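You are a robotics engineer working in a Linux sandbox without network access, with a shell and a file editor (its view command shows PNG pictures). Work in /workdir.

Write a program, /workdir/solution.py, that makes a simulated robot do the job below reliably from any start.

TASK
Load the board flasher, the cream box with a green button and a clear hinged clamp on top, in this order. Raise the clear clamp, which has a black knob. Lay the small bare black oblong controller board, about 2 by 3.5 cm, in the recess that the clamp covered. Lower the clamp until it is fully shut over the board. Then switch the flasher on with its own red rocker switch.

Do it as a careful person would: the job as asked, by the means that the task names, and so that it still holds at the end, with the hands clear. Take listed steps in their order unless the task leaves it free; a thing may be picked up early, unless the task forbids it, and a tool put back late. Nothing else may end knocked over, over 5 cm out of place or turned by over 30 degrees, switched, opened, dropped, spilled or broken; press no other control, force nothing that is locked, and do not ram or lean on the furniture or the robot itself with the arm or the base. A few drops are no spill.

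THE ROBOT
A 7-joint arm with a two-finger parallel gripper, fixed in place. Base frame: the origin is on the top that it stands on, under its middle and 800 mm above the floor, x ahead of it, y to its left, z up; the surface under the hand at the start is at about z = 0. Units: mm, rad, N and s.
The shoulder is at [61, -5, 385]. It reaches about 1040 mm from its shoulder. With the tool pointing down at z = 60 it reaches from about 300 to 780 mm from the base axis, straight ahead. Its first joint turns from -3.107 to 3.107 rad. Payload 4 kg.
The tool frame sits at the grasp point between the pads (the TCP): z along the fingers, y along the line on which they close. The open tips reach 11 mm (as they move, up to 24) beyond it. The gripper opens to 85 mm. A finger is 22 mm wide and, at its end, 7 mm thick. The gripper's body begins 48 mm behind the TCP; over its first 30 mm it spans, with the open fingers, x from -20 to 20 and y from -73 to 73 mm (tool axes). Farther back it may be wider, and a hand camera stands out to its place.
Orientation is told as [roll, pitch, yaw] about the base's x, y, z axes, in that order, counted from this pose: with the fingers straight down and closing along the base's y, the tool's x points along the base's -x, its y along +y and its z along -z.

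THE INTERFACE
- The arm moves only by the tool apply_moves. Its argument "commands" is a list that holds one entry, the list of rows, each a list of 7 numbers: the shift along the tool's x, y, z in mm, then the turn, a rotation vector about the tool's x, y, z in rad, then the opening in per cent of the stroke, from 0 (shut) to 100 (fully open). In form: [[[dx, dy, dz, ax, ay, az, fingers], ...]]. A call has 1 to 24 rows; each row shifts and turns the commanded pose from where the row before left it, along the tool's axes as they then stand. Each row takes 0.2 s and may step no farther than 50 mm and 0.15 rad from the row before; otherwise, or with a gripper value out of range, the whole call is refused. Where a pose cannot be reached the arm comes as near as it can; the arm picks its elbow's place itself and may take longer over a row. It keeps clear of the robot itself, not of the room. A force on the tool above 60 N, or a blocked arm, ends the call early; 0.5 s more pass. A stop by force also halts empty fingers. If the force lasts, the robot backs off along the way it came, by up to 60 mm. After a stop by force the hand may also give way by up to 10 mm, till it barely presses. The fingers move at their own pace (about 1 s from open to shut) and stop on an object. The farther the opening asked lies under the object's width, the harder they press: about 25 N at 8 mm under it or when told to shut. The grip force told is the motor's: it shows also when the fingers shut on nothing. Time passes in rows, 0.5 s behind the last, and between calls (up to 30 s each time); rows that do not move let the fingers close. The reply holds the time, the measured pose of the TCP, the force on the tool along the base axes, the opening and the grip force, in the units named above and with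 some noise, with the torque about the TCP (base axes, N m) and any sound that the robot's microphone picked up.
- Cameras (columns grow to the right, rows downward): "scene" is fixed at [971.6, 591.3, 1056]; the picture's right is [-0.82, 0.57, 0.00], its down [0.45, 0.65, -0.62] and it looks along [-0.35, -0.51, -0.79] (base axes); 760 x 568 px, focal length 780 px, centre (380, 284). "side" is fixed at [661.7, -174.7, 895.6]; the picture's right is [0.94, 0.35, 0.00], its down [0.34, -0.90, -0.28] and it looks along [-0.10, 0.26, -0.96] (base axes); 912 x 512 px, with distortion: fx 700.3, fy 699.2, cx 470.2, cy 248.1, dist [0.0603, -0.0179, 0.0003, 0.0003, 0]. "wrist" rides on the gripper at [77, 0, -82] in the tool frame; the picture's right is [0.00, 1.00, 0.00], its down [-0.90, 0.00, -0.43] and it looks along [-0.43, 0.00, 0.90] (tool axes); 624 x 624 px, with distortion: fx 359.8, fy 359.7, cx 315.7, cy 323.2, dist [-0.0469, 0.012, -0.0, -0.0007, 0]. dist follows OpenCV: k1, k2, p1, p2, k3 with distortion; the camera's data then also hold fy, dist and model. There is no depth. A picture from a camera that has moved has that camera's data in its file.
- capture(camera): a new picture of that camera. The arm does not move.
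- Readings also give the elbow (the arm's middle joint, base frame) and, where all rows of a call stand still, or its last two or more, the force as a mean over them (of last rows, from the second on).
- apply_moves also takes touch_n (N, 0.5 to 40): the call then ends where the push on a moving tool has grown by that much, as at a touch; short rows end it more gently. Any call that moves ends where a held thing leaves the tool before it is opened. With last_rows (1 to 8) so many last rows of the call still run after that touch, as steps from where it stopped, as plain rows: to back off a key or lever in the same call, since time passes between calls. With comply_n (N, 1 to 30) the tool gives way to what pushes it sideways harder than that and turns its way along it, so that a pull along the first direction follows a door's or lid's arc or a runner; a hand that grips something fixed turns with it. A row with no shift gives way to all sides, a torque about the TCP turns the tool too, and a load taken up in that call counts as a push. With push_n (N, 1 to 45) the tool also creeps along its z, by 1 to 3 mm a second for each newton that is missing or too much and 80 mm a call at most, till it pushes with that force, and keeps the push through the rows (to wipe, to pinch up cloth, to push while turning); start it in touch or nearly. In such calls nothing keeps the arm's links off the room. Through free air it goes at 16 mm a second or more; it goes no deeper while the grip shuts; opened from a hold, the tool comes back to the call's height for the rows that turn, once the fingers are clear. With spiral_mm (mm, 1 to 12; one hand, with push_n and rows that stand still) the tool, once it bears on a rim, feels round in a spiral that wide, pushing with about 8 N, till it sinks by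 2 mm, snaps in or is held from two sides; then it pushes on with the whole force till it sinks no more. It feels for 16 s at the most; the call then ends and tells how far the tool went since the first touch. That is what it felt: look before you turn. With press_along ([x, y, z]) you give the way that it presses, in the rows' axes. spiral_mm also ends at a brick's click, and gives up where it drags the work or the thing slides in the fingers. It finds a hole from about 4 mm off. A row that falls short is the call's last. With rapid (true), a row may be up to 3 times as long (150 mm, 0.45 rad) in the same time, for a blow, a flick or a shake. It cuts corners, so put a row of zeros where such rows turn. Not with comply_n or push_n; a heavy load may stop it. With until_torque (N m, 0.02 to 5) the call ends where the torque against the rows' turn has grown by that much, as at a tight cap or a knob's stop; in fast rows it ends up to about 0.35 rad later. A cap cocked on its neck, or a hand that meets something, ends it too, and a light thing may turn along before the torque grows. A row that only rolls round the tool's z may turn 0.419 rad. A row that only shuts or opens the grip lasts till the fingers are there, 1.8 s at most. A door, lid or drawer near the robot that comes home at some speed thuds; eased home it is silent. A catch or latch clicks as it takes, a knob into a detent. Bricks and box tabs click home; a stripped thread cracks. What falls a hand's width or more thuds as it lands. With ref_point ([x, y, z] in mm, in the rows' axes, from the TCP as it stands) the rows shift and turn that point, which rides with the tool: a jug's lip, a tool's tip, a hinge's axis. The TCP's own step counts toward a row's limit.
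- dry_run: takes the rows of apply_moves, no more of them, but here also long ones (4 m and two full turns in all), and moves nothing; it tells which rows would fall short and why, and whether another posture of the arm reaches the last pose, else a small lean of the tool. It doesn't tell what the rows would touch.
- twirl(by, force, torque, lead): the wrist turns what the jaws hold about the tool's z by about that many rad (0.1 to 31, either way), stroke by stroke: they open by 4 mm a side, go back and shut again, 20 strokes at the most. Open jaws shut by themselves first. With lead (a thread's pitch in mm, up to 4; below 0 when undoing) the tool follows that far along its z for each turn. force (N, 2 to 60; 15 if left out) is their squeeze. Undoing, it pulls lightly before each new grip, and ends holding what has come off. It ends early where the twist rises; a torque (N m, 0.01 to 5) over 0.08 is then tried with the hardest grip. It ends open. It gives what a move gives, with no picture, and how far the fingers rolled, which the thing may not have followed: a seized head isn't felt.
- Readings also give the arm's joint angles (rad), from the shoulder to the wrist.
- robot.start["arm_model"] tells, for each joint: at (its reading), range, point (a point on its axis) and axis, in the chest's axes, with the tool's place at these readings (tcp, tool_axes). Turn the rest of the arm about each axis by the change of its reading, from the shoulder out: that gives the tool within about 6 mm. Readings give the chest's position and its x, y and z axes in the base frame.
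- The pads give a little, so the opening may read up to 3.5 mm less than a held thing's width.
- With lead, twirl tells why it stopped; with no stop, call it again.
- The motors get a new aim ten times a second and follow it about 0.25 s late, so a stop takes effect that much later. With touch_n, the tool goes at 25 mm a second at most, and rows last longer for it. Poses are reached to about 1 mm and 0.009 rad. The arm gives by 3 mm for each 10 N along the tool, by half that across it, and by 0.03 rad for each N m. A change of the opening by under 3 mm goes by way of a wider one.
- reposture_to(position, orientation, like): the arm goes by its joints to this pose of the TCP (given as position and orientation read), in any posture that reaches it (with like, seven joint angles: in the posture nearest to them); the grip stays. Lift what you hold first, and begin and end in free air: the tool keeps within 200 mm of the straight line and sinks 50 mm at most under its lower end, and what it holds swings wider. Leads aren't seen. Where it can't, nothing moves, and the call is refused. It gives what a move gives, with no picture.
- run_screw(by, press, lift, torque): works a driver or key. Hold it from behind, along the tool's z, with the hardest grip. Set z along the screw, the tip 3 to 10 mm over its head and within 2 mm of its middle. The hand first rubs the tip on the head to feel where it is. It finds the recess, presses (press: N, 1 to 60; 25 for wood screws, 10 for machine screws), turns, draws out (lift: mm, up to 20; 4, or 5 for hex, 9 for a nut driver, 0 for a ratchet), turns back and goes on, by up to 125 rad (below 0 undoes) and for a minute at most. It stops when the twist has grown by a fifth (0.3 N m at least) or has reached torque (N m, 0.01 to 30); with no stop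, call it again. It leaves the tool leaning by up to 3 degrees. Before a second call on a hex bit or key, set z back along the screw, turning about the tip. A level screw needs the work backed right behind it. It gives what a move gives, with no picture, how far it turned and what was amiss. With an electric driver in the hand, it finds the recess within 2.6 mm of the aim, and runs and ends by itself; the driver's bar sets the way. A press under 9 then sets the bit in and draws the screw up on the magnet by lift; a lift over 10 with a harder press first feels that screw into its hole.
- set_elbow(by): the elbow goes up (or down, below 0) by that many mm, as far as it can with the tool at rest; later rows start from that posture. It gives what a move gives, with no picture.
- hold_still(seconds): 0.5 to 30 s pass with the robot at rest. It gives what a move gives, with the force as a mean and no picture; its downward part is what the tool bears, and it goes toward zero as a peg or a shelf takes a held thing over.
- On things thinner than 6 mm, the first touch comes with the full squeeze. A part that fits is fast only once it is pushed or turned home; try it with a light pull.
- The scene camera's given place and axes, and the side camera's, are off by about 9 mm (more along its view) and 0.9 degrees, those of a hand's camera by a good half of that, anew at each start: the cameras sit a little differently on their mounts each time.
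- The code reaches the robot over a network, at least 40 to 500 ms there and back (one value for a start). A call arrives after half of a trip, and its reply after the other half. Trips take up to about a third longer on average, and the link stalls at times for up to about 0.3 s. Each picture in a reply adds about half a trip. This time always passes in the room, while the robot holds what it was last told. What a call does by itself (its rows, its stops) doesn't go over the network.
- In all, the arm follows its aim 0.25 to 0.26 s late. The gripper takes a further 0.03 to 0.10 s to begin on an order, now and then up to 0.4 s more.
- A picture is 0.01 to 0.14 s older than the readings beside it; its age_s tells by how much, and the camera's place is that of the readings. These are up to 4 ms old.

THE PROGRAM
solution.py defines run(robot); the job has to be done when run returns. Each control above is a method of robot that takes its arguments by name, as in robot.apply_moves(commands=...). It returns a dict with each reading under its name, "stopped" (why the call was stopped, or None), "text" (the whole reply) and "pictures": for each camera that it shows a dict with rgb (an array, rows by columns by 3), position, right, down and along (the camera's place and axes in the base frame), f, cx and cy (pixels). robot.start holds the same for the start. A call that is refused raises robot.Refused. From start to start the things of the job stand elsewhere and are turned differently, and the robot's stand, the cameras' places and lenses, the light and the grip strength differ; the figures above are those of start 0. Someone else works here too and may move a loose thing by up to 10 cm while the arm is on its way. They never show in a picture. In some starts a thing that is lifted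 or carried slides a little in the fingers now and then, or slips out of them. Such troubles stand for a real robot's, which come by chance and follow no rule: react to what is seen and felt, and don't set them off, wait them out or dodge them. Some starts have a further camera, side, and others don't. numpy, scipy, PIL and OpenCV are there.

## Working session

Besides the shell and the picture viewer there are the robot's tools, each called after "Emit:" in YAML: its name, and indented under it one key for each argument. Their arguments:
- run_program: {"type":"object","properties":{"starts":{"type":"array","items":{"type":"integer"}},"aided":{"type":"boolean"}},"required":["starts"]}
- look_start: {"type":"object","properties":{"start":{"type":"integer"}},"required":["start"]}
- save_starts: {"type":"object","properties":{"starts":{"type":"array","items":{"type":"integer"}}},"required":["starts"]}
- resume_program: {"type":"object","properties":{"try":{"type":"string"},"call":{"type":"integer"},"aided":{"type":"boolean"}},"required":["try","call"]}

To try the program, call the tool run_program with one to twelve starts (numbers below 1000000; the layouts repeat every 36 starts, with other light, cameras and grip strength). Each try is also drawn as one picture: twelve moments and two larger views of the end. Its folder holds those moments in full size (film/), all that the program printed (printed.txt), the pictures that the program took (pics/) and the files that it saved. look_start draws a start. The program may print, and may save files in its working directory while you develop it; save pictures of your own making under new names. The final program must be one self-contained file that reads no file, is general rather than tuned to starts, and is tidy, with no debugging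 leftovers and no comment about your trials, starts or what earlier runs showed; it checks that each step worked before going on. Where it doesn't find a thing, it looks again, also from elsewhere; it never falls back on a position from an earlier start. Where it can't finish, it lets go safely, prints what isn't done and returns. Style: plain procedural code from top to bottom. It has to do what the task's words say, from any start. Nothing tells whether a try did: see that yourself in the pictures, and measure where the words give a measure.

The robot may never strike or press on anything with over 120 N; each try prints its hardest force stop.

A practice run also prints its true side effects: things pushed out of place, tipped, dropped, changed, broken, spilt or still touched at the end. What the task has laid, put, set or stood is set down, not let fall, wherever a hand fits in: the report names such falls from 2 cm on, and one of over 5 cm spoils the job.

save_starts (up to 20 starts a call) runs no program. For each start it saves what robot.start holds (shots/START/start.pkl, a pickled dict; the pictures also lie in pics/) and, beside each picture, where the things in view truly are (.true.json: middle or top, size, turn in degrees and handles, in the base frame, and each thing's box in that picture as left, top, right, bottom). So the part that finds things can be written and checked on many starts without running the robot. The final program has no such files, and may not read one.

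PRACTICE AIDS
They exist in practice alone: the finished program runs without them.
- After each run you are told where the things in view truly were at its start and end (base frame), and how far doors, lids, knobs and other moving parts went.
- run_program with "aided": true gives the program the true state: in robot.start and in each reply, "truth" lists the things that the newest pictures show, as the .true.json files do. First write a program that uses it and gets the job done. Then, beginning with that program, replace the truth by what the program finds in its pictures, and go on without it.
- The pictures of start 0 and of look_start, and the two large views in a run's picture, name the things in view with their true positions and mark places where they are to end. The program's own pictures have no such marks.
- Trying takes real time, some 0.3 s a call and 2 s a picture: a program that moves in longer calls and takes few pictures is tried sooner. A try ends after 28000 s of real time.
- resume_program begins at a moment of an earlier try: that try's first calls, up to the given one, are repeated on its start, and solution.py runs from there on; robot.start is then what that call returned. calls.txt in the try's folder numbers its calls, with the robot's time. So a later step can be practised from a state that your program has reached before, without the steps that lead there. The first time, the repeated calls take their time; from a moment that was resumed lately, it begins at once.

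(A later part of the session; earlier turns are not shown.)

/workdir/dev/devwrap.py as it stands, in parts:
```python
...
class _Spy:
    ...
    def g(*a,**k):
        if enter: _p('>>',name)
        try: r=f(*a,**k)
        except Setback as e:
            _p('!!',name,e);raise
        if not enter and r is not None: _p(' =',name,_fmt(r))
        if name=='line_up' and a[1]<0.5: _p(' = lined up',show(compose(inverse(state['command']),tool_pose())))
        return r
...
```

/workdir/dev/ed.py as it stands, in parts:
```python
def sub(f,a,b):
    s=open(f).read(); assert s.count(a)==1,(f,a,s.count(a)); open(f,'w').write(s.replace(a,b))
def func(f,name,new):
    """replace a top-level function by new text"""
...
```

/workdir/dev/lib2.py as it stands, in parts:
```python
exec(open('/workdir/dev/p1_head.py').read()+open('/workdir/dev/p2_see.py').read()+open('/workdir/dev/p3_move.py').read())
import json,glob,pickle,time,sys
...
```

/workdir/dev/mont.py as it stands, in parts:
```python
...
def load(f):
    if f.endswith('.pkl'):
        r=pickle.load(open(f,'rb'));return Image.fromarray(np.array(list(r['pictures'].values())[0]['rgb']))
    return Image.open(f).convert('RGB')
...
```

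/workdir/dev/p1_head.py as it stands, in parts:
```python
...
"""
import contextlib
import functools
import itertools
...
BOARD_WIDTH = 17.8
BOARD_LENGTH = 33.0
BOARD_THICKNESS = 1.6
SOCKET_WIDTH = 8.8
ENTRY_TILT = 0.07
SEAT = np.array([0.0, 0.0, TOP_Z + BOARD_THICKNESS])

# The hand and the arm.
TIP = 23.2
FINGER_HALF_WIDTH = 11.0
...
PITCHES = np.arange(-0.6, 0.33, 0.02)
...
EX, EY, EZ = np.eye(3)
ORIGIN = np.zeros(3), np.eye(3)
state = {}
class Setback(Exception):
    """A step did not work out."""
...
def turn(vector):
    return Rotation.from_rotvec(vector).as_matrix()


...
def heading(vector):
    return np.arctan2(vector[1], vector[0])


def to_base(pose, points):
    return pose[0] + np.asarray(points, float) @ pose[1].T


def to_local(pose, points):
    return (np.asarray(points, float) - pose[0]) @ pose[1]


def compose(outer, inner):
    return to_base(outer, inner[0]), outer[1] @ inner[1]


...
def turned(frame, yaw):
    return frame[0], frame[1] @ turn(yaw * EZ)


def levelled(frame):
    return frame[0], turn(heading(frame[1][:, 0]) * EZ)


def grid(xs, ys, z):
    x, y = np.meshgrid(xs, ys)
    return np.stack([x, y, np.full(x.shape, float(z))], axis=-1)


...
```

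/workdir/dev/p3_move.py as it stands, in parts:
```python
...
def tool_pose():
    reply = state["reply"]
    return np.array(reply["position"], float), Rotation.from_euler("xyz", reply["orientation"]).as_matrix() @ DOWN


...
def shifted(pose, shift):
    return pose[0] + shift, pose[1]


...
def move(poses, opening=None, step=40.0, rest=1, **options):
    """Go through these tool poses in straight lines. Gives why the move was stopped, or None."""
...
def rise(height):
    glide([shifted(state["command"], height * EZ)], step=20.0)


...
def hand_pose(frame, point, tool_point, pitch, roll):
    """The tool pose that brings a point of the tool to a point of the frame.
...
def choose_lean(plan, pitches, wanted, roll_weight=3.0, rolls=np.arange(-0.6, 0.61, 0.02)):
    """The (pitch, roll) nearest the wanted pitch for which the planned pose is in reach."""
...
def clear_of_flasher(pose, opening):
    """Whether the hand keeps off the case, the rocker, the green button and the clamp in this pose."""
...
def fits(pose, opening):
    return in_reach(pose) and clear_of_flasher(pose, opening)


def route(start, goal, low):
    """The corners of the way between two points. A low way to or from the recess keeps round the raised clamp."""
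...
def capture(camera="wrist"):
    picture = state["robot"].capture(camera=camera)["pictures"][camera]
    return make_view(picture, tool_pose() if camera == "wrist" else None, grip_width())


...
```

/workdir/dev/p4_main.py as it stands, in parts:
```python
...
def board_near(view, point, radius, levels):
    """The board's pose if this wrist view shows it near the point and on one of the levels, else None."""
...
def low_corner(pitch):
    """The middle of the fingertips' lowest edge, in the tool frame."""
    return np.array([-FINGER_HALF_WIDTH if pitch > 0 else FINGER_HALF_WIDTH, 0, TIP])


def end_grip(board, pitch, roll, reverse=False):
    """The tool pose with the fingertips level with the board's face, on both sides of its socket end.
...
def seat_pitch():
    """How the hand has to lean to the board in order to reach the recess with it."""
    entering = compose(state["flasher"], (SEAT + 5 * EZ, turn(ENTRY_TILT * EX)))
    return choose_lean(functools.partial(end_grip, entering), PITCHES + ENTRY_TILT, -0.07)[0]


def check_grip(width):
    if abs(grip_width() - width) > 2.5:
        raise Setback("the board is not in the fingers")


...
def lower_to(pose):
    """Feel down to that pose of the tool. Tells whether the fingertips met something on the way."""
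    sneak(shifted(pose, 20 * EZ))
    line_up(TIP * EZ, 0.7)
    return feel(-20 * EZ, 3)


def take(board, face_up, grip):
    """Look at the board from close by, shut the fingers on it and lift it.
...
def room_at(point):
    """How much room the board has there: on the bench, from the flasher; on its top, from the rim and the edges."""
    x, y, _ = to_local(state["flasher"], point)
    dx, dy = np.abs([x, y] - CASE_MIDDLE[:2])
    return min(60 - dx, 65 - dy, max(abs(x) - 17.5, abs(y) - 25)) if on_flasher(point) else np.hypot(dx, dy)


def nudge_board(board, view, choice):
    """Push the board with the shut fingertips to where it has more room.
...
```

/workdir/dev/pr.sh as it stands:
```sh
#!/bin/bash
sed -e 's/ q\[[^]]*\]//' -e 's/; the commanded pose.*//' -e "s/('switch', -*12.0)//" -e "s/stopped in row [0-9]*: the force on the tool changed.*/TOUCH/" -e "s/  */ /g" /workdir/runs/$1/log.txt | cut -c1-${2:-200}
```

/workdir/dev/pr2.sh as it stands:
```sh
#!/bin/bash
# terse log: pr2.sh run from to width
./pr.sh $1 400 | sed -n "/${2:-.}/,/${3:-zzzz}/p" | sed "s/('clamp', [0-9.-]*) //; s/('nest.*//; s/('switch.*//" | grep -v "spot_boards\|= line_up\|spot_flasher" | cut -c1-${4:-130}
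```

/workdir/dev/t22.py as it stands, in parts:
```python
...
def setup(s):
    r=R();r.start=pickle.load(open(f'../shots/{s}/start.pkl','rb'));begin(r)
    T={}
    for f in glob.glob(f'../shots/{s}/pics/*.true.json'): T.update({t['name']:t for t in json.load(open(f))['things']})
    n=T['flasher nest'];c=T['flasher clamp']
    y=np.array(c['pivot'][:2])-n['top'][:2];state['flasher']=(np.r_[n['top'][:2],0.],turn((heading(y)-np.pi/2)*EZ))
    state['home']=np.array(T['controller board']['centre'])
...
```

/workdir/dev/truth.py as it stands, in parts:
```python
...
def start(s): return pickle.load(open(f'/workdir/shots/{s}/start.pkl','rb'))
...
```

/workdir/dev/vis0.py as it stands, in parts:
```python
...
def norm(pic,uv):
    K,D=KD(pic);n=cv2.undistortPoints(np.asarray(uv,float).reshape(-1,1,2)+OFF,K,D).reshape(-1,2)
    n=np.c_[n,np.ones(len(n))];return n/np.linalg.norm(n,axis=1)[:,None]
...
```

```bash
cd /workdir; grep GRIP runs/022_start21/log.txt | sed 's/  */ /g; s/GRIP //' | cut -c1-170 | sort -k3,3 -s
```

```text
0 way 0 z 31.3 F0.5 -> 31.4 F0.6 w8.6 G27.7 corner [-2.26 9.86 0.56] open 14.1 
5 way 0 z 31.0 F1.3 -> 31.5 F1.6 w8.8 G27.6 corner [0.6 8.33 0.34] open 14.1 
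10 way 0 z 31.3 F0.5 -> 31.5 F0.2 w8.8 G27.6 corner [-1.52 10.31 0.56] open 13.8 
15 way 0 z 31.1 F1.4 -> 31.3 F0.6 w8.7 G27.6 corner [0.01 8.51 0.34] open 14.0 
20 way 0 z 31.3 F1.0 -> 31.6 F1.2 w9.3 G27.9 corner [0.37 8.59 0.87] open 14.1 
25 way 0 z 31.2 F1.4 -> 31.6 F0.6 w8.9 G27.6 corner [-0.29 8.98 0.28] open 14.0 
30 way 0 z 31.3 F0.9 -> 31.7 F1.7 w9.1 G27.5 corner [0.27 7.48 1.16] open 13.5 
35 way 0 z 31.2 F0.7 -> 31.3 F0.2 w8.5 G28.1 corner [-0.24 8.64 0.79] open 13.8 
40 way 0 z 31.0 F0.9 -> 31.5 F0.5 w8.8 G28.0 corner [0.16 7.37 0.52] open 14.1 
45 way 0 z 31.1 F0.4 -> 31.4 F0.3 w8.9 G27.9 corner [1.05 7.85 0.91] open 14.0 
50 way 0 z 31.3 F0.8 -> 33.8 F4.8 w0.0 G17.5 corner [-0.24 8.59 1.23] open 14.0 BAD
55 way 0 z 31.7 F0.7 -> 31.9 F-0.3 w8.7 G27.8 corner [-0.17 8.82 2.48] open 14.1 
1 way 1 z 31.1 F1.2 -> 31.3 F2.5 w8.8 G28.2 corner [0.52 8.04 0.33] open 13.6 
3 way 1 z 31.0 F1.6 -> 31.5 F2.8 w8.7 G27.8 corner [1.25 7.97 0.42] open 14.0 
6 way 1 z 31.2 F0.7 -> 31.3 F2.5 w8.9 G28.2 corner [0.63 6.92 0.65] open 14.1 
8 way 1 z 31.5 F0.8 -> 31.6 F2.7 w8.9 G28.5 corner [-0.15 8.36 1.11] open 13.9 
11 way 1 z 31.1 F1.5 -> 31.4 F2.4 w9.0 G27.9 corner [0.47 8.45 0.4 ] open 13.6 
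13 way 1 z 31.1 F0.8 -> 31.4 F3.0 w8.9 G12.5 corner [-0.55 9.42 0.77] open 13.3 
16 way 1 z 31.4 F0.7 -> 31.6 F0.4 w8.7 G28.2 corner [-0.81 8.12 1.3 ] open 14.0 
18 way 1 z 31.2 F1.4 -> 31.2 F2.9 w8.8 G27.7 corner [-0.07 8.69 0.39] open 13.9 
21 way 1 z 31.0 F0.7 -> 31.2 F2.7 w8.9 G28.2 corner [0.62 7.39 0.13] open 13.4 
23 way 1 z 31.2 F1.3 -> 31.5 F3.2 w9.1 G28.1 corner [0.51 9.01 0.4 ] open 14.0 
26 way 1 z 30.9 F0.9 -> 31.4 F2.2 w8.6 G27.2 corner [-0.67 8.12 0.26] open 14.3 
28 way 1 z 31.1 F1.3 -> 31.3 F2.9 w9.5 G27.6 corner [ 1.18 10.14 0.57] open 13.5 
31 way 1 z 31.0 F1.6 -> 31.3 F3.0 w8.7 G27.8 corner [1.13 8.6 0.35] open 13.8 
33 way 1 z 31.2 F0.6 -> 31.4 F3.2 w8.7 G27.9 corner [-1.26 10.42 0.43] open 14.1 
36 way 1 z 31.1 F0.8 -> 31.6 F2.8 w9.0 G28.0 corner [-0.33 9.47 0.73] open 14.0 
38 way 1 z 31.1 F0.0 -> 31.4 F2.8 w8.8 G27.9 corner [-0.22 8.46 0.45] open 14.0 
41 way 1 z 31.0 F1.0 -> 31.4 F1.8 w9.1 G28.1 corner [2.29 8.13 0.36] open 14.0 
43 way 1 z 31.0 F0.1 -> 31.2 F1.2 w8.9 G28.1 corner [-0.17 8.85 -0.15] open 14.0 
46 way 1 z 31.5 F0.7 -> 33.7 F7.5 w0.2 G17.8 corner [-0.37 8.71 0.74] open 14.0 BAD
48 way 1 z 31.4 F1.2 -> 31.6 F2.6 w8.8 G28.2 corner [-0.72 8.72 1.07] open 13.5 
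51 way 1 z 31.2 F1.8 -> 31.3 F2.6 w8.8 G27.6 corner [-1.28 8.05 0.38] open 14.1 
53 way 1 z 30.9 F0.5 -> 31.4 F3.8 w8.7 G28.2 corner [0.97 8.29 0.46] open 13.4 
56 way 1 z 31.2 F1.6 -> 31.3 F4.6 w8.8 G28.1 corner [0.2 8.75 1.15] open 13.3 
58 way 1 z 31.3 F0.6 -> 31.5 F2.7 w9.4 G27.7 corner [0.83 8.62 1.55] open 14.0 
2 way 2 z 31.2 F0.7 -> 31.3 F2.7 w8.6 G20.5 corner [0.9 8.87 0.48] open 13.9 
4 way 2 z 31.1 F1.4 -> 31.0 F5.4 w8.7 G14.4 corner [-0.57 8.96 0.53] open 14.0 
7 way 2 z 31.5 F-0.1 -> 31.4 F4.4 w8.8 G28.7 corner [-0.73 8.72 0.9 ] open 13.8 
9 way 2 z 31.1 F1.1 -> 31.1 F3.6 w8.8 G11.5 corner [-0.57 7.72 0.31] open 13.1 
12 way 2 z 31.5 F1.7 -> 31.5 F3.9 w8.7 G27.4 corner [-0.02 8.2 1.16] open 13.5 
14 way 2 z 31.0 F1.1 -> 31.1 F2.9 w8.5 G27.6 corner [-0.78 7.74 0.46] open 13.4 
17 way 2 z 30.9 F0.8 -> 31.2 F5.3 w8.9 G14.4 corner [0.85 9.14 0.25] open 14.0 
19 way 2 z 31.1 F0.7 -> 31.1 F5.1 w8.8 G27.7 corner [0.18 8.5 0.79] open 14.0 
22 way 2 z 31.0 F-0.7 -> 31.3 F5.3 w8.9 G15.8 corner [0.76 8.68 0.8 ] open 14.2 
24 way 2 z 31.3 F0.8 -> 31.2 F4.0 w8.9 G27.8 corner [-1.27 8.78 0.39] open 13.9 
27 way 2 z 31.4 F1.3 -> 31.4 F5.3 w8.7 G14.1 corner [-0.4 8.91 0.74] open 14.1 
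29 way 2 z 31.1 F1.2 -> 31.1 F5.0 w8.9 G27.6 corner [-0.4 8.04 0.08] open 13.9 
32 way 2 z 31.1 F1.1 -> 31.2 F2.1 w8.8 G28.1 corner [0.21 9.36 0.68] open 14.2 
34 way 2 z 31.2 F0.9 -> 31.5 F4.1 w8.8 G27.8 corner [-1.17 8.03 1.02] open 13.6 
37 way 2 z 31.2 F1.1 -> 31.2 F2.8 w8.9 G16.5 corner [-0.2 8.21 0.23] open 13.9 
39 way 2 z 31.2 F0.4 -> 31.2 F4.6 w8.8 G28.1 corner [-1.3 7.61 0.61] open 13.6 
42 way 2 z 31.2 F1.5 -> 31.5 F3.8 w9.0 G27.9 corner [-1.53 7.86 0.34] open 13.7 
44 way 2 z 31.0 F0.8 -> 31.1 F2.7 w8.8 G13.6 corner [-0.55 9.05 0.45] open 14.1 
47 way 2 z 31.3 F1.5 -> 31.1 F3.8 w8.9 G27.8 corner [-1.84 8.48 0.49] open 14.2 
49 way 2 z 31.5 F1.0 -> 31.1 F2.4 w8.8 G12.7 corner [-0.48 8.16 1.07] open 13.2 
52 way 2 z 31.1 F1.5 -> 31.2 F5.4 w8.6 G14.7 corner [0.91 9.86 1.27] open 14.3 
54 way 2 z 31.6 F0.5 -> 31.5 F5.4 w8.7 G16.2 corner [-0.87 8.36 2.39] open 13.8 
57 way 2 z 31.2 F0.8 -> 31.2 F4.3 w8.7 G13.2 corner [-0.44 7.78 1.42] open 14.0 
59 way 2 z 31.3 F0.1 -> 31.3 F5.9 w8.6 G25.8 corner [0.32 9.34 1.84] open 13.5 
lean (np.float64(-0.06999999999999956), np.float64(5.551115123125783e-16))
```

```bash
cd /workdir/dev; ./pr2.sh 020_start8 '#44 ' '#112' 150 | grep -v "fit_flasher\|clamp_angle\|seat_pitch\|w8[45]\.\|>> find\|>> raise\|>> let\|shows_socket"; grep -m1 "'nest'" ../runs/020_start8/log.txt | sed "s/.*('nest/nest/"; ls ../runs/020_start8/pics | wc -l
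```

```text
 #45 capture ('board', -16.0, 0, [828.0, 80.0, 50.0], [48.0, 53.0]) 
 = fit_board ([827.33 79.56 48.36] rpy [ 0.7 -1.1 -16.3] 0.906)
>> pick_board
 #46 t127.5 [828.8, 88.7, 110.0] [-0.045, -0.393, 1.305] F[-0.06, 0.0, -0.16] w14.0 
 #47 capture ('board', -16.0, 0, [828.0, 80.0, 50.0], [48.0, 53.0]) 
 = fit_board ([827.94 80.31 48.67] rpy [ -0.4 -0.5 -15.9] 0.824)
 #48 t130.4 [829.2, 89.8, 87.0] [-0.061, -0.384, 1.313] F[0.14, -0.02, 0.04] w14.0 
 #49 t131.6 [829.8, 90.9, 84.9] [-0.054, -0.382, 1.318] F[0.09, -0.33, 0.29] w14.0 
 #50 t134.2 [829.1, 90.6, 75.5] [-0.054, -0.382, 1.316] F[-0.6, 0.0, 1.5] w14.0 TOUCH
 #51 t135.8 [829.1, 90.7, 75.7] [-0.054, -0.382, 1.316] F[0.01, 0.08, 0.19] w13.6 
 #52 t137.0 [828.7, 90.9, 100.7] [-0.054, -0.382, 1.316] F[0.4, -0.3, 0.1] w13.6 
!! pick_board the board is not in the fingers
!! seat_board the board is not in the fingers
 #53 t138.6 [828.9, 90.7, 87.2] [-0.054, -0.382, 1.316] F[0.12, 0.0, -0.2] w13.6 
 #54 t141.1 [828.6, 89.7, 77.6] [-0.052, -0.382, 1.316] F[0.8, -0.9, -0.4] w8.7 TOUCH
 #55 t142.5 [828.5, 89.8, 78.5] [-0.052, -0.382, 1.316] F[-0.05, -0.12, -0.22] w18.6 
 #56 t143.8 [829.1, 89.6, 118.8] [-0.052, -0.38, 1.316] F[0.4, -0.1, 0.1] w18.6 
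 #57 t145.2 [828.6, 90.2, 119.1] [-0.054, -0.382, 1.316] F[-0.05, 0.16, -0.08] w23.6 
 #58 t146.6 [828.6, 90.8, 175.0] [-0.052, -0.381, 1.316] F[0.0, -0.8, 0.4] w23.6 
>> seat_board
 #61 capture ('board', -18.0, 9, [827.0, 79.0, 53.0], [48.0, 58.0]) 
 #63 capture ('board', -18.0, 9, [827.0, 79.0, 53.0], [48.0, 58.0]) 
 #65 capture ('board', -18.0, 9, [827.0, 79.0, 53.0], [48.0, 58.0]) 
 #67 capture ('board', -18.0, 9, [827.0, 79.0, 53.0], [48.0, 58.0]) 
 = fit_board ([826.74 78.89 49.89] rpy [ -5.5 -3.7 -18.2] 0.906)
>> pick_board
 #68 t180.3 [829.9, 89.6, 110.9] [-0.045, -0.346, 1.271] F[-0.09, -0.21, -0.17] w13.6 
 #69 capture ('board', -26.0, 0, [857.0, 85.0, 50.0], [48.0, 53.0]) 
 = fit_board ([870.05 101.09 23.49] rpy [ -5.8 -4.7 155.9] 0.668)
!! pick_board the board is no longer where it was
!! seat_board the board is no longer where it was
 #70 t182.7 [830.0, 89.6, 111.1] [-0.045, -0.346, 1.271] F[0.18, 0.01, -0.1] w18.5 
 #71 t184.3 [829.8, 89.5, 175.5] [-0.045, -0.344, 1.27] F[-0.8, -0.1, 0.3] w18.5 
>> seat_board
 #74 capture ('board', -26.0, 0, [857.0, 85.0, 50.0], [48.0, 53.0]) 
 #77 capture ('board', -26.0, 0, [857.0, 85.0, 50.0], [48.0, 53.0]) 
 #79 capture ('board', -26.0, 0, [857.0, 85.0, 50.0], [48.0, 53.0]) 
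 #81 capture ('board', -26.0, 0, [857.0, 85.0, 50.0], [48.0, 53.0]) 
 = fit_board ([856.86 84.28 46.83] rpy [ -0.8 -8.2 -24.9] 0.894)
>> nudge_board
 #82 t219.4 [831.2, 101.2, 113.0] [-0.26, -0.103, 1.307] F[-0.19, 0.26, -0.34] w0.0 
 #83 t221.2 [831.4, 100.0, 93.4] [-0.26, -0.103, 1.307] F[0.08, 0.24, -0.18] w0.0 
 #84 t224.6 [831.4, 99.4, 73.3] [-0.26, -0.103, 1.307] F[-0.3, 0.1, 0.3] w0.0 
 #85 t228.6 [851.8, 94.1, 73.5] [-0.26, -0.103, 1.307] F[0.4, 0.7, 0.1] w0.0 TOUCH
 #86 t229.8 [851.3, 93.5, 103.0] [-0.26, -0.103, 1.307] F[-0.8, -0.8, 0.5] w0.0 
!! seat_board the board had to be put right first
 #87 t231.1 [851.4, 93.8, 103.4] [-0.26, -0.103, 1.307] F[0.05, 0.03, -0.19] w6.1 
 #88 t232.8 [851.9, 93.2, 174.1] [-0.26, -0.103, 1.307] F[0.1, -0.5, 0.0] w6.1 
>> seat_board
 #91 capture ('board', -29.0, 11, [866.0, 81.0, 49.0], [45.0, 53.0]) 
 #94 capture ('board', -29.0, 11, [866.0, 81.0, 49.0], [45.0, 53.0]) 
 #96 capture ('board', -29.0, 11, [866.0, 81.0, 49.0], [45.0, 53.0]) 
 #98 capture ('board', -29.0, 11, [866.0, 81.0, 49.0], [45.0, 53.0]) 
 = fit_board ([865.31 80.5 44.01] rpy [ -7.3 -8.8 -27. ] 0.887)
>> nudge_board
 #99 t269.4 [832.5, 90.1, 113.7] [-0.277, -0.035, 1.56] F[0.16, 0.14, -0.24] w0.0 
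 #100 t271.2 [833.0, 90.5, 93.4] [-0.277, -0.035, 1.56] F[0.08, 0.08, 0.45] w0.0 
 #101 t274.6 [832.5, 88.9, 72.3] [-0.277, -0.035, 1.56] F[-0.5, 0.3, 0.3] w0.0 
 #102 t279.4 [863.2, 89.1, 72.6] [-0.277, -0.033, 1.56] F[-1.0, 0.3, 0.5] w0.0 
 #103 t280.6 [863.4, 88.9, 102.8] [-0.278, -0.035, 1.56] F[0.0, 0.7, 0.3] w0.0 
!! seat_board the board had to be put right first
 #104 t282.0 [863.3, 88.9, 102.7] [-0.278, -0.035, 1.56] F[0.08, -0.14, -0.02] w6.0 
 #105 t283.6 [863.3, 88.8, 174.9] [-0.278, -0.035, 1.56] F[0.3, 0.4, -0.4] w6.0 
>> seat_board
 #108 capture ('board', -31.0, 0, [869.0, 79.0, 47.0], [45.0, 50.0]) 
 #110 capture ('board', -31.0, 0, [869.0, 79.0, 47.0], [45.0, 50.0]) 
 #112 capture ('board', -31.0, 0, [869.0, 79.0, 47.0], [45.0, 50.0]) 
nest', [842.0, 86.0, 45.0], -31.0) ('switch', -12.0)
132
```

```bash
cd /workdir/dev; cat mont.py; ls ../runs/020_start8/pics | head -60 | tr '\n' ' '; ls ../runs/020_start8/
```

```text
import sys,pickle,numpy as np
from PIL import Image
def load(f):
    if f.endswith('.pkl'):
        r=pickle.load(open(f,'rb'));return Image.fromarray(np.array(list(r['pictures'].values())[0]['rgb']))
    return Image.open(f).convert('RGB')
def mont(ims,cols,w,out,h=None):
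    h=h or w
    M=Image.new('RGB',(cols*w,((len(ims)+cols-1)//cols)*h))
    for i,im in enumerate(ims):
        k=min(w/im.width,h/im.height)
        M.paste(im.resize((int(im.width*k),int(im.height*k)),Image.LANCZOS),((i%cols)*w,(i//cols)*h))
    M.save(out)
if __name__=='__main__':
    mont([load(f) for f in sys.argv[3:]],int(sys.argv[1]),int(sys.argv[2]),'/workdir/dev/z.png')
000_scene.json 000_scene.png 000_side.json 000_side.png 000_wrist.json 000_wrist.png 001_scene.json 001_scene.png 002_side.json 002_side.png 006_wrist.json 006_wrist.png 009_wrist.json 009_wrist.png 011_wrist.json 011_wrist.png 013_wrist.json 013_wrist.png 016_wrist.json 016_wrist.png 019_wrist.json 019_wrist.png 029_wrist.json 029_wrist.png 032_wrist.json 032_wrist.png 034_wrist.json 034_wrist.png 035_scene.json 035_scene.png 036_side.json 036_side.png 039_wrist.json 039_wrist.png 042_wrist.json 042_wrist.png 048_wrist.json 048_wrist.png 057_wrist.json 057_wrist.png 060_wrist.json 060_wrist.png 077_wrist.json 077_wrist.png 079_wrist.json 079_wrist.png 082_wrist.json 082_wrist.png 084_wrist.json 084_wrist.png 087_wrist.json 087_wrist.png 093_wrist.json 093_wrist.png 096_wrist.json 096_wrist.png 098_wrist.json 098_wrist.png 101_wrist.json 101_wrist.png calls.txt
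film
film.png
log.pkl
log.txt
pics
printed.txt
snap.pkl
solution.py
```

```bash
cd /workdir/dev; ./pr2.sh 020_start3 '#79 ' '#185' 150 | grep -v "fit_flasher\|clamp_angle\|seat_pitch\|w8[45]\.\|>> find\|>> raise\|>> let\|shows_socket\|>> seat\|w[56]\.[0-9]\|put right" | uniq -f2; grep -m1 "'nest'" ../runs/020_start3/log.txt | sed "s/.*('nest/nest/"; grep -n "capture" ../runs/020_start3/calls.txt | sed -n '20,24p'; ls ../runs/020_start3/pics/*png | tr '\n' ' ' | sed 's/..\/runs\/020_start3\/pics\///g'
```

```text
 #80 capture ('board', 70.0, 0, [770.0, -15.0, 50.0], [48.0, 53.0]) 
 = fit_board ([769.11 -15.33 46.25] rpy [ 2.8 1.2 70.1] 0.910)
>> nudge_board
 #81 t200.5 [762.4, -33.9, 111.0] [0.009, -0.003, 2.913] F[0.19, 0.09, -0.62] w0.0 
 #82 t201.7 [761.3, -35.9, 112.3] [0.0, 0.0, 2.913] F[-0.06, -0.21, -0.29] w0.0 
 #83 t203.5 [761.2, -37.9, 92.1] [0.0, 0.0, 2.913] F[0.32, -0.09, 0.04] w0.0 
 #84 t204.7 [761.5, -36.9, 91.9] [0.0, -0.002, 2.904] F[0.23, -0.06, -0.35] w0.0 
 #85 t205.9 [761.2, -35.9, 92.9] [0.0, 0.0, 2.904] F[-0.29, -0.17, -0.1] w0.0 
 #86 t209.3 [761.2, -35.3, 73.1] [0.0, -0.002, 2.904] F[1.0, 0.2, 0.7] w0.0 
 #87 t212.8 [766.7, -14.1, 73.5] [0.0, 0.0, 2.904] F[1.1, 0.4, 0.5] w0.0 
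 #88 t214.2 [766.8, -13.4, 101.9] [0.0, 0.0, 2.904] F[0.4, -0.3, 0.0] w0.0 
 #93 capture ('board', 56.0, 0, [772.0, -8.0, 50.0], [48.0, 53.0]) 
 = fit_board ([770.72 -8.78 44.01] rpy [ 7.3 0.8 55.5] 0.902)
>> nudge_board
 #100 t250.2 [779.1, 11.4, 174.9] [0.002, 0.0, -0.494] F[0.2, 0.3, 0.1] w0.1 
 #101 t251.6 [781.8, 10.9, 113.0] [0.002, 0.0, -0.497] F[0.39, -0.06, -0.18] w0.1 
 #102 t252.8 [780.1, 12.0, 112.7] [0.002, 0.0, -0.497] F[0.03, -0.29, -0.33] w0.1 
 #103 t254.6 [778.6, 11.9, 92.6] [0.002, 0.0, -0.497] F[0.2, 0.2, 0.03] w0.1 
 #104 t258.0 [777.9, 12.0, 71.9] [0.002, 0.0, -0.497] F[0.3, 0.3, 0.2] w0.1 
 #105 t260.8 [772.7, -0.3, 73.2] [0.0, 0.0, -0.497] F[-0.9, -0.9, 1.6] w0.1 TOUCH
 #106 t262.2 [772.2, 0.9, 103.1] [0.002, 0.0, -0.497] F[-0.4, 0.0, -0.3] w0.1 
 #111 capture ('board', 60.0, 0, [771.0, -12.0, 50.0], [48.0, 53.0]) 
 = fit_board ([769.62 -12.63 44.27] rpy [ 5.5 -0.2 59.5] 0.908)
>> nudge_board
 #119 t297.0 [761.7, -35.9, 113.4] [0.005, -0.002, 2.906] F[0.32, -0.32, -0.5] w0.1 
 #120 t298.8 [764.0, -36.7, 92.3] [0.005, -0.002, 2.906] F[-0.13, 0.11, 0.17] w0.1 
 #121 t300.0 [762.6, -36.1, 92.1] [0.005, -0.002, 2.906] F[0.44, -0.07, 0.24] w0.1 
 #122 t303.4 [761.1, -36.6, 70.7] [0.005, -0.002, 2.906] F[0.5, -0.2, -0.5] w0.1 
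 #123 t307.4 [767.7, -14.0, 73.4] [0.005, -0.002, 2.906] F[0.7, 0.4, 1.0] w0.1 TOUCH
 #124 t308.5 [768.0, -14.3, 102.3] [0.005, -0.002, 2.906] F[-0.4, -0.1, 0.2] w0.1 
 #129 capture ('board', 63.0, 0, [773.0, -6.0, 50.0], [48.0, 53.0]) 
 = fit_board ([771.21 -6.15 44.49] rpy [ 5.4 0.8 62.8] 0.911)
>> nudge_board
 #137 t343.1 [762.7, -28.1, 112.1] [0.002, 0.002, 2.91] F[0.14, 0.33, -0.34] w0.0 
 #138 t344.9 [764.7, -28.8, 91.5] [0.002, 0.002, 2.91] F[-0.11, -0.1, 0.01] w0.0 
 #139 t348.3 [764.0, -28.9, 72.2] [0.002, 0.002, 2.911] F[0.5, 0.5, 0.2] w0.0 
 #140 t351.6 [767.7, -13.1, 73.2] [0.002, 0.002, 2.911] F[-1.1, 0.8, 3.4] w0.0 TOUCH
 #141 t352.7 [768.6, -14.4, 102.1] [0.002, 0.004, 2.91] F[-0.1, -0.2, 0.2] w0.0 
 #145 capture ('board', 67.0, 0, [774.0, -2.0, 50.0], [48.0, 53.0]) 
 = fit_board ([772.25 -2.35 44.61] rpy [ 4.9 4.2 67.1] 0.913)
>> nudge_board
 #153 t385.7 [764.2, -24.1, 110.8] [0.002, -0.001, 2.913] F[0.11, -0.01, -0.4] w0.1 
 #154 t387.5 [763.8, -25.2, 91.1] [0.002, 0.0, 2.913] F[-0.02, -0.44, -0.16] w0.1 
 #155 t388.7 [764.2, -23.3, 91.6] [0.002, 0.0, 2.904] F[0.22, 0.21, 0.28] w0.1 
 #156 t392.1 [764.4, -23.4, 72.7] [0.002, -0.002, 2.904] F[-0.5, -1.6, -0.6] w0.1 
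 #157 t395.8 [770.4, -0.4, 73.3] [0.002, 0.0, 2.904] F[0.1, -0.7, 2.6] w0.1 
 #158 t397.0 [770.4, 0.9, 101.8] [0.002, -0.002, 2.904] F[-0.4, 0.0, 0.2] w0.1 
 #162 capture ('board', 61.0, 0, [776.0, 7.0, 50.0], [48.0, 53.0]) 
 = fit_board ([775.25 6.93 47.53] rpy [ 0.8 5. 62. ] 0.925)
>> nudge_board
 #170 t430.2 [773.4, -17.9, 111.5] [0.0, -0.002, -3.11] F[0.21, 0.09, -0.7] w0.0 
 #171 t431.4 [774.3, -20.5, 111.3] [0.0, -0.002, -3.11] F[-0.04, 0.0, 0.12] w0.0 
 #172 t433.2 [775.0, -21.0, 91.0] [0.0, -0.002, -3.11] F[-0.15, 0.36, 0.24] w0.0 
 #173 t434.4 [774.7, -22.2, 92.2] [0.0, -0.002, -3.119] F[0.24, -0.17, 0.39] w0.0 
 #174 t435.6 [774.3, -20.6, 92.1] [0.0, -0.002, -3.119] F[-0.06, 0.29, 0.27] w0.0 
 #175 t438.9 [774.4, -20.9, 72.3] [0.0, -0.002, -3.119] F[-0.4, 0.3, -0.6] w0.0 
 #176 t443.4 [773.6, 4.0, 73.6] [0.0, -0.002, -3.119] F[0.3, 0.4, 0.8] w0.0 TOUCH
 #177 t444.6 [774.2, 3.6, 102.6] [0.0, 0.004, -3.119] F[-0.2, -0.2, -0.7] w0.0 
 #182 capture ('board', 65.0, 0, [776.0, 14.0, 50.0], [48.0, 53.0]) 
nest', [794.0, -4.0, 45.0], 76.0) ('switch', -12.0)
61:61 146.5 s capture
63:63 150.1 s capture
65:65 153.9 s capture
68:68 168.5 s capture
74:74 178.0 s capture
000_scene.png 000_side.png 000_wrist.png 001_scene.png 002_side.png 006_wrist.png 009_wrist.png 012_wrist.png 015_wrist.png 019_wrist.png 022_wrist.png 031_wrist.png 033_wrist.png 036_wrist.png 037_scene.png 038_side.png 041_wrist.png 045_wrist.png 051_wrist.png 060_wrist.png 063_wrist.png 075_wrist.png 077_wrist.png 080_wrist.png 082_wrist.png 086_wrist.png 093_wrist.png 099_wrist.png 114_wrist.png 117_wrist.png 119_wrist.png 121_wrist.png 135_wrist.png 138_wrist.png 141_wrist.png 143_wrist.png 156_wrist.png 159_wrist.png 161_wrist.png 163_wrist.png 173_wrist.png 177_wrist.png 179_wrist.png 181_wrist.png 192_wrist.png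 195_wrist.png 197_wrist.png 200_wrist.png 215_wrist.png 218_wrist.png 220_wrist.png 222_wrist.png 227_wrist.png 229_wrist.png 231_wrist.png 233_wrist.png 238_wrist.png 240_wrist.png 242_wrist.png 244_wrist.png 249_wrist.png 251_wrist.png 253_wrist.png 255_wrist.png 260_wrist.png 263_wrist.png 265_wrist.png 267_wrist.png 271_wrist.png 274_wrist.png 277_wrist.png 279_wrist.png 
```

```bash
cd /workdir/dev; cat t22.py | head -30; cat t28.py | head -40; python3 - <<'E'
import pickle
s=pickle.load(open('/workdir/shots/0/start.pkl','rb'))
print(s['arm_model']['range'])
E
```

```text
from lib2 import *
exec(open('p4_main.py').read())
class R: pass
def setup(s):
    r=R();r.start=pickle.load(open(f'../shots/{s}/start.pkl','rb'));begin(r)
    T={}
    for f in glob.glob(f'../shots/{s}/pics/*.true.json'): T.update({t['name']:t for t in json.load(open(f))['things']})
    n=T['flasher nest'];c=T['flasher clamp']
    y=np.array(c['pivot'][:2])-n['top'][:2];state['flasher']=(np.r_[n['top'][:2],0.],turn((heading(y)-np.pi/2)*EZ))
    state['home']=np.array(T['controller board']['centre'])
def grips(board,up,sides,pmax,rolls,slack=7):
    g=[]
    for q,x,y,w in (SOCKET_GRIPS if up else [])+EDGE_GRIPS:
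        for pitch,roll,side in itertools.product(np.arange(0.15,pmax,0.05),rolls,sides):
            fr=compose(board,([x,y,0],turn((q+1-side)*np.pi/2*EZ)))
            po=hand_pose(fr,np.zeros(3),low_corner(side*pitch),side*pitch,roll)
            if in_reach(po) and clear_of_flasher(po,w+slack): g.append((w,pitch));break
    return g
if __name__=='__main__':
    rng=np.random.default_rng(0);cases=[]
    for s in range(0,36):
        setup(s);fl=state['flasher'];c=to_local(fl,route(state['home'],to_base(fl,SEAT),True))
        k=0
        while k<6:
            a=c[-2]*rng.uniform(0,1)+rng.normal(0,15,3);a[2]=1.6;b=(a,turn(rng.uniform(0,6.3)*EZ))
            pts=to_base(b,grid([-9,0,9],[-17,0,17],0).reshape(-1,3));gap=np.linalg.norm(np.maximum(np.abs(pts[:,:2]-[20,-5])-[60,65],0),axis=1).min()
            if 0<gap<20: cases.append((s,compose(fl,b),gap));k+=1
    for name,args in (('now',([1],0.5,[0])),('both',([1,-1],0.5,[0])),('both.65',([1,-1],0.66,[0])),('roll',([1,-1],0.5,[0,.07,-.07]))):
        res=[]
        for s,b,gap in cases:
from lib2 import *
exec(open('lib2.py').read());exec(open('t22.py').read().split('if __name__')[0].replace('from lib2 import *',''))
from multiprocessing import Pool
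class Done(Exception): pass
def travel(goal,*a,**k): state['goal']=goal;raise Done
def roughness(v,s,b): return 0
def work(s):
    rng=np.random.default_rng(s);setup(s);fl=state['flasher'];sp=seat_pitch();state['clamp']=np.radians(104) if sp>-0.1 else np.radians(92)
    c=to_local(fl,route(state['home'],to_base(fl,SEAT),True));out=[]
    for kind in ['top']*5+['wall']*5+['seat']:
        while 1:
            a=c[-2]*rng.uniform(0,1)+rng.normal(0,15,3);b=(a,turn(rng.uniform(0,6.3)*EZ))
            if kind=='seat': b=(SEAT,np.eye(3));break
            pts=to_base(b,grid([-9,0,9],[-17,0,17],0).reshape(-1,3));gap=np.linalg.norm(np.maximum(np.abs(pts[:,:2]-[20,-5])-[60,65],0),axis=1).min()
            if kind=='wall' and 0<gap<20: a[2]=1.6;break
            if kind=='top' and np.all(np.abs(a[:2]-[20,-5])<[58,63]) and np.linalg.norm(a[:2]-[55,-20])>28: a[2]=47 if room_at(to_base(fl,[a[0],a[1],47]))>0 else 50;break
        B=compose(fl,b);t=time.time()
        lean=choose_lean(functools.partial(end_grip,B),PITCHES+ENTRY_TILT,sp);direct=clear_of_flasher(end_grip(B,*lean),14)
        up,down=[spare_grip(B,f,False) is not None for f in (True,False)]
        try: nudge_board(B,None,0)
        except Done: n=True
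        except Setback: n=False
        out.append((kind,direct,abs(lean[1])>0.2,up,down,n,down or n,time.time()-t,s))
    return out
if __name__=='__main__':
    res=sum(Pool(2).map(work,range(36)),[])
    for k in ('top','wall','seat'): print(k,'direct, bigroll, up, down, nudge, any, time',np.mean([r[1:-1] for r in res if r[0]==k],axis=0),[r[-1] for r in res if r[0]==k and not r[6]])
[[-3.05433, 3.05433], [-2.19911, 2.19911], [-3.05433, 3.05433], [0.03491, 2.53073], [-3.05433, 3.05433], [-2.04204, 2.04204], [-3.05433, 3.05433]]
```

```bash
cd /workdir/dev; mkdir -p v4; cp p?_*.py v4/; cat ed.py; python3 - <<'E'
exec(open('ed.py').read())
f='p4_main.py'
func(f,'end_grip','''def grip_pose(board, hold, pitch, roll, reverse=False):
    """The tool pose with the fingertips level with the board's face, on both sides of it at that hold.

    The camera is over the rest of the board, or, in reverse, beyond the hold.
    """
    yaw, near, far, _ = hold
    frame = turned(board, yaw)
    corner = to_base(frame, (far if (pitch > 0) != reverse else near) * EY)
    return hand_pose(turned((corner, frame[1]), np.pi * reverse), np.zeros(3), low_corner(pitch), pitch, roll)
''')
E
grep -n "end_grip\|held_width" p?_*.py
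```

```text
def sub(f,a,b):
    s=open(f).read(); assert s.count(a)==1,(f,a,s.count(a)); open(f,'w').write(s.replace(a,b))
def func(f,name,new):
    """replace a top-level function by new text"""
    import re
    s=open(f).read();a=s.index(f'def {name}(');m=re.search(r'\n\n\n(?=\S)',s[a:])
    b=a+m.start()+1 if m else len(s)
    if new: s=s[:a]+new.strip('\n')+'\n'+s[b:]
    else: s=s[:a]+s[b+2:]
    open(f,'w').write(s)
p4_main.py:189:def held_width(face_up):
p4_main.py:197:    return choose_lean(functools.partial(end_grip, entering), PITCHES + ENTRY_TILT, -0.07)[0]
p4_main.py:226:    travel(shifted(compose(board, grip), 35 * EZ), held_width(face_up) + 5, low=True)
p4_main.py:236:    check_grip(held_width(face_up))
p4_main.py:256:    board = take(board, True, end_grip(ORIGIN, *lean))
p4_main.py:367:    grips = (end_grip(ORIGIN, *lean, way) for way in (reverse, not reverse) for lean in leans)
p4_main.py:368:    return next((grip for grip in grips if fits(compose(board, grip), held_width(face_up) + 5)), None)
p4_main.py:412:        shift_board(board, face_up, grip, end_grip(ORIGIN, seat_pitch(), 0))
p4_main.py:426:    lean = choose_lean(functools.partial(end_grip, board), PITCHES + ENTRY_TILT, seat_pitch())
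p4_main.py:427:    if not face_up or misses % 4 > 1 or not clear_of_flasher(end_grip(board, *lean), SOCKET_WIDTH + 5):
```

```bash
cd /workdir/dev; python3 - <<'E'
exec(open('ed.py').read())
f='p1_head.py'
sub(f,"import contextlib\n","import collections\nimport contextlib\n")
sub(f,"SOCKET_WIDTH = 8.8\n","")
sub(f,'''# The hand and the arm.
''','''# Where the board can be held: which way from its middle, between which distances, and how wide it is there.
Hold = collections.namedtuple("Hold", "yaw near far width")
SOCKET = Hold(0.0, 8.5, 16.0, 8.8)
SOCKET_END = Hold(0.0, 8.5, 16.0, BOARD_WIDTH)
FREE_END = Hold(np.pi, 6.0, 14.0, BOARD_WIDTH)
BOTH_ENDS = Hold(np.pi / 2, -3.0, 3.0, BOARD_LENGTH)

# The hand and the arm.
''')
f='p4_main.py'
func(f,'grip_pose','''def grip_pose(board, hold, pitch, roll, reverse=False):
    """The tool pose with the fingertips on both sides of that hold, level with the board's face.

    The camera is over the rest of the board or, in reverse, beyond the hold.
    """
    frame = turned(board, hold.yaw)
    corner = to_base(frame, (hold.far if (pitch > 0) != reverse else hold.near) * EY)
    return hand_pose(turned((corner, frame[1]), np.pi * reverse), np.zeros(3), low_corner(pitch), pitch, roll)
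''')
func(f,'held_width','')
sub(f,"functools.partial(end_grip, entering)","functools.partial(grip_pose, entering, SOCKET)")
func(f,'take','''def take(board, face_up, grip, width):
    """Look at the board from close by, pinch it with a light downward push and lift it.

    The grip is the tool's pose in the board's frame. Gives the pose in which the board lay.
    """
    travel(shifted(compose(board, grip), 35 * EZ), width + 5, low=True)
    seen = board_near(capture(), board[0], 50, [board[0][2]])
    if seen is None or np.linalg.norm(seen[0] - board[0]) > 12:
        raise Setback("the board is no longer where it was")
    board = seen if face_up and seen[1][2, 2] < np.cos(0.06) else levelled(seen)
    if not lower_to(shifted(compose(board, grip), -9 * EZ)):
        raise Setback("the fingers did not find the board")
    move([], rest=3, push_n=4)
    move([], 0, rest=3, push_n=4)
    state["picked_at"] = state["command"] = tool_pose()
    rise(25)
    check_grip(width)
    state["tried"].clear()
    return board
''')
sub(f,"take(board, True, end_grip(ORIGIN, *lean))","take(board, True, grip_pose(ORIGIN, SOCKET, *lean), SOCKET.width)")
func(f,'spare_grip','''def spare_grips(board, face_up):
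    """For each hold and either way round, the least leaning grip that fits where the board lies, with its width."""
    leans = sorted(itertools.product(np.arange(-0.57, 0.6, 0.06), np.arange(-0.3, 0.32, 0.06)),
                   key=lambda lean: np.hypot(lean[0] - 0.1, 4 * lean[1]))
    found = []
    for reverse, hold in itertools.product((False, True), (SOCKET if face_up else SOCKET_END, FREE_END, BOTH_ENDS)):
        for lean in leans:
            grip = grip_pose(ORIGIN, hold, *lean, reverse)
            if fits(compose(board, grip), hold.width + 5):
                found.append((grip, hold.width))
                break
    return found
''')
s=open(f).read().replace('SOCKET_WIDTH','SOCKET.width');open(f,'w').write(s)
E
cat > t30.py <<'E'
from lib2 import *
exec(open('lib2.py').read());exec(open('t22.py').read().split('if __name__')[0].replace('from lib2 import *',''))
from multiprocessing import Pool
class Done(Exception): pass
def travel(goal,*a,**k): state['goal']=goal;raise Done
def roughness(v,s,b): return 0
def work(s):
    rng=np.random.default_rng(s);setup(s);fl=state['flasher'];sp=seat_pitch();state['clamp']=np.radians(104) if sp>-0.1 else np.radians(92)
    c=to_local(fl,route(state['home'],to_base(fl,SEAT),True));out=[]
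    for kind in ['top']*8+['wall']*5+['seat']:
        while 1:
            a=c[-2]*rng.uniform(0,1)+rng.normal(0,15,3);b=(a,turn(rng.uniform(0,6.3)*EZ))
            if kind=='seat': b=(SEAT,np.eye(3));break
            pts=to_base(b,grid([-9,0,9],[-17,0,17],0).reshape(-1,3));gap=np.linalg.norm(np.maximum(np.abs(pts[:,:2]-[20,-5])-[60,65],0),axis=1).min()
            if kind=='wall' and 0<gap<20: a[2]=1.6;break
            if kind=='top' and np.all(np.abs(a[:2]-[20,-5])<[58,63]) and np.linalg.norm(a[:2]-[55,-20])>28 and not np.any((np.abs(pts[:,0])<26)&(pts[:,1]>37)): a[2]=47 if room_at(to_base(fl,[a[0],a[1],47]))>0 else 50;break
        B=compose(fl,b);t=time.time()
        lean=choose_lean(functools.partial(grip_pose,B,SOCKET),PITCHES+ENTRY_TILT,sp);direct=clear_of_flasher(grip_pose(B,SOCKET,*lean),14)
        G=[spare_grips(B,f) for f in (True,False)];t=time.time()-t
        up,down=map(len,G)
        roll=min([abs(g[1][2,1]) for g,w in G[0]] or [1])
        try: nudge_board(B,None,0)
        except Done: n=True
        except Setback: n=False
        out.append((kind,direct,up>0,up>1,roll<0.1,down>0,down>1,n,up>0 or n,t,s,np.round(a[:2]),round(np.degrees(heading(b[1][:,0])))))
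    return out
if __name__=='__main__':
    res=sum(Pool(2).map(work,range(36)),[])
    for k in ('top','wall','seat'): print(k,'direct, up, up2, smallroll, down, down2, nudge, any, time',np.mean([r[1:-3] for r in res if r[0]==k],axis=0),[r[-3:] for r in res if r[0]==k and not r[2]])
E
grep -n SOCKET_WIDTH p?_*.py lib2.py; time python3 t30.py
```

```text
top direct, up, up2, smallroll, down, down2, nudge, any, time [0.62 0.99 0.99 0.97 0.99 0.99 1.   1.   0.21] [(25, array([ 3., -9.]), -25), (25, array([-6., -3.]), 139)]
wall direct, up, up2, smallroll, down, down2, nudge, any, time [0.4  0.99 0.98 0.93 0.99 0.98 1.   1.   0.33] [(20, array([-51.,  10.]), 179), (29, array([-55.,  -0.]), -6)]
seat direct, up, up2, smallroll, down, down2, nudge, any, time [0.97 0.97 0.97 0.94 0.97 0.97 1.   1.   0.37] [(25, array([-37., -36.]), 0)]
real	3m16.498s
user	6m6.335s
sys	0m0.397s
```

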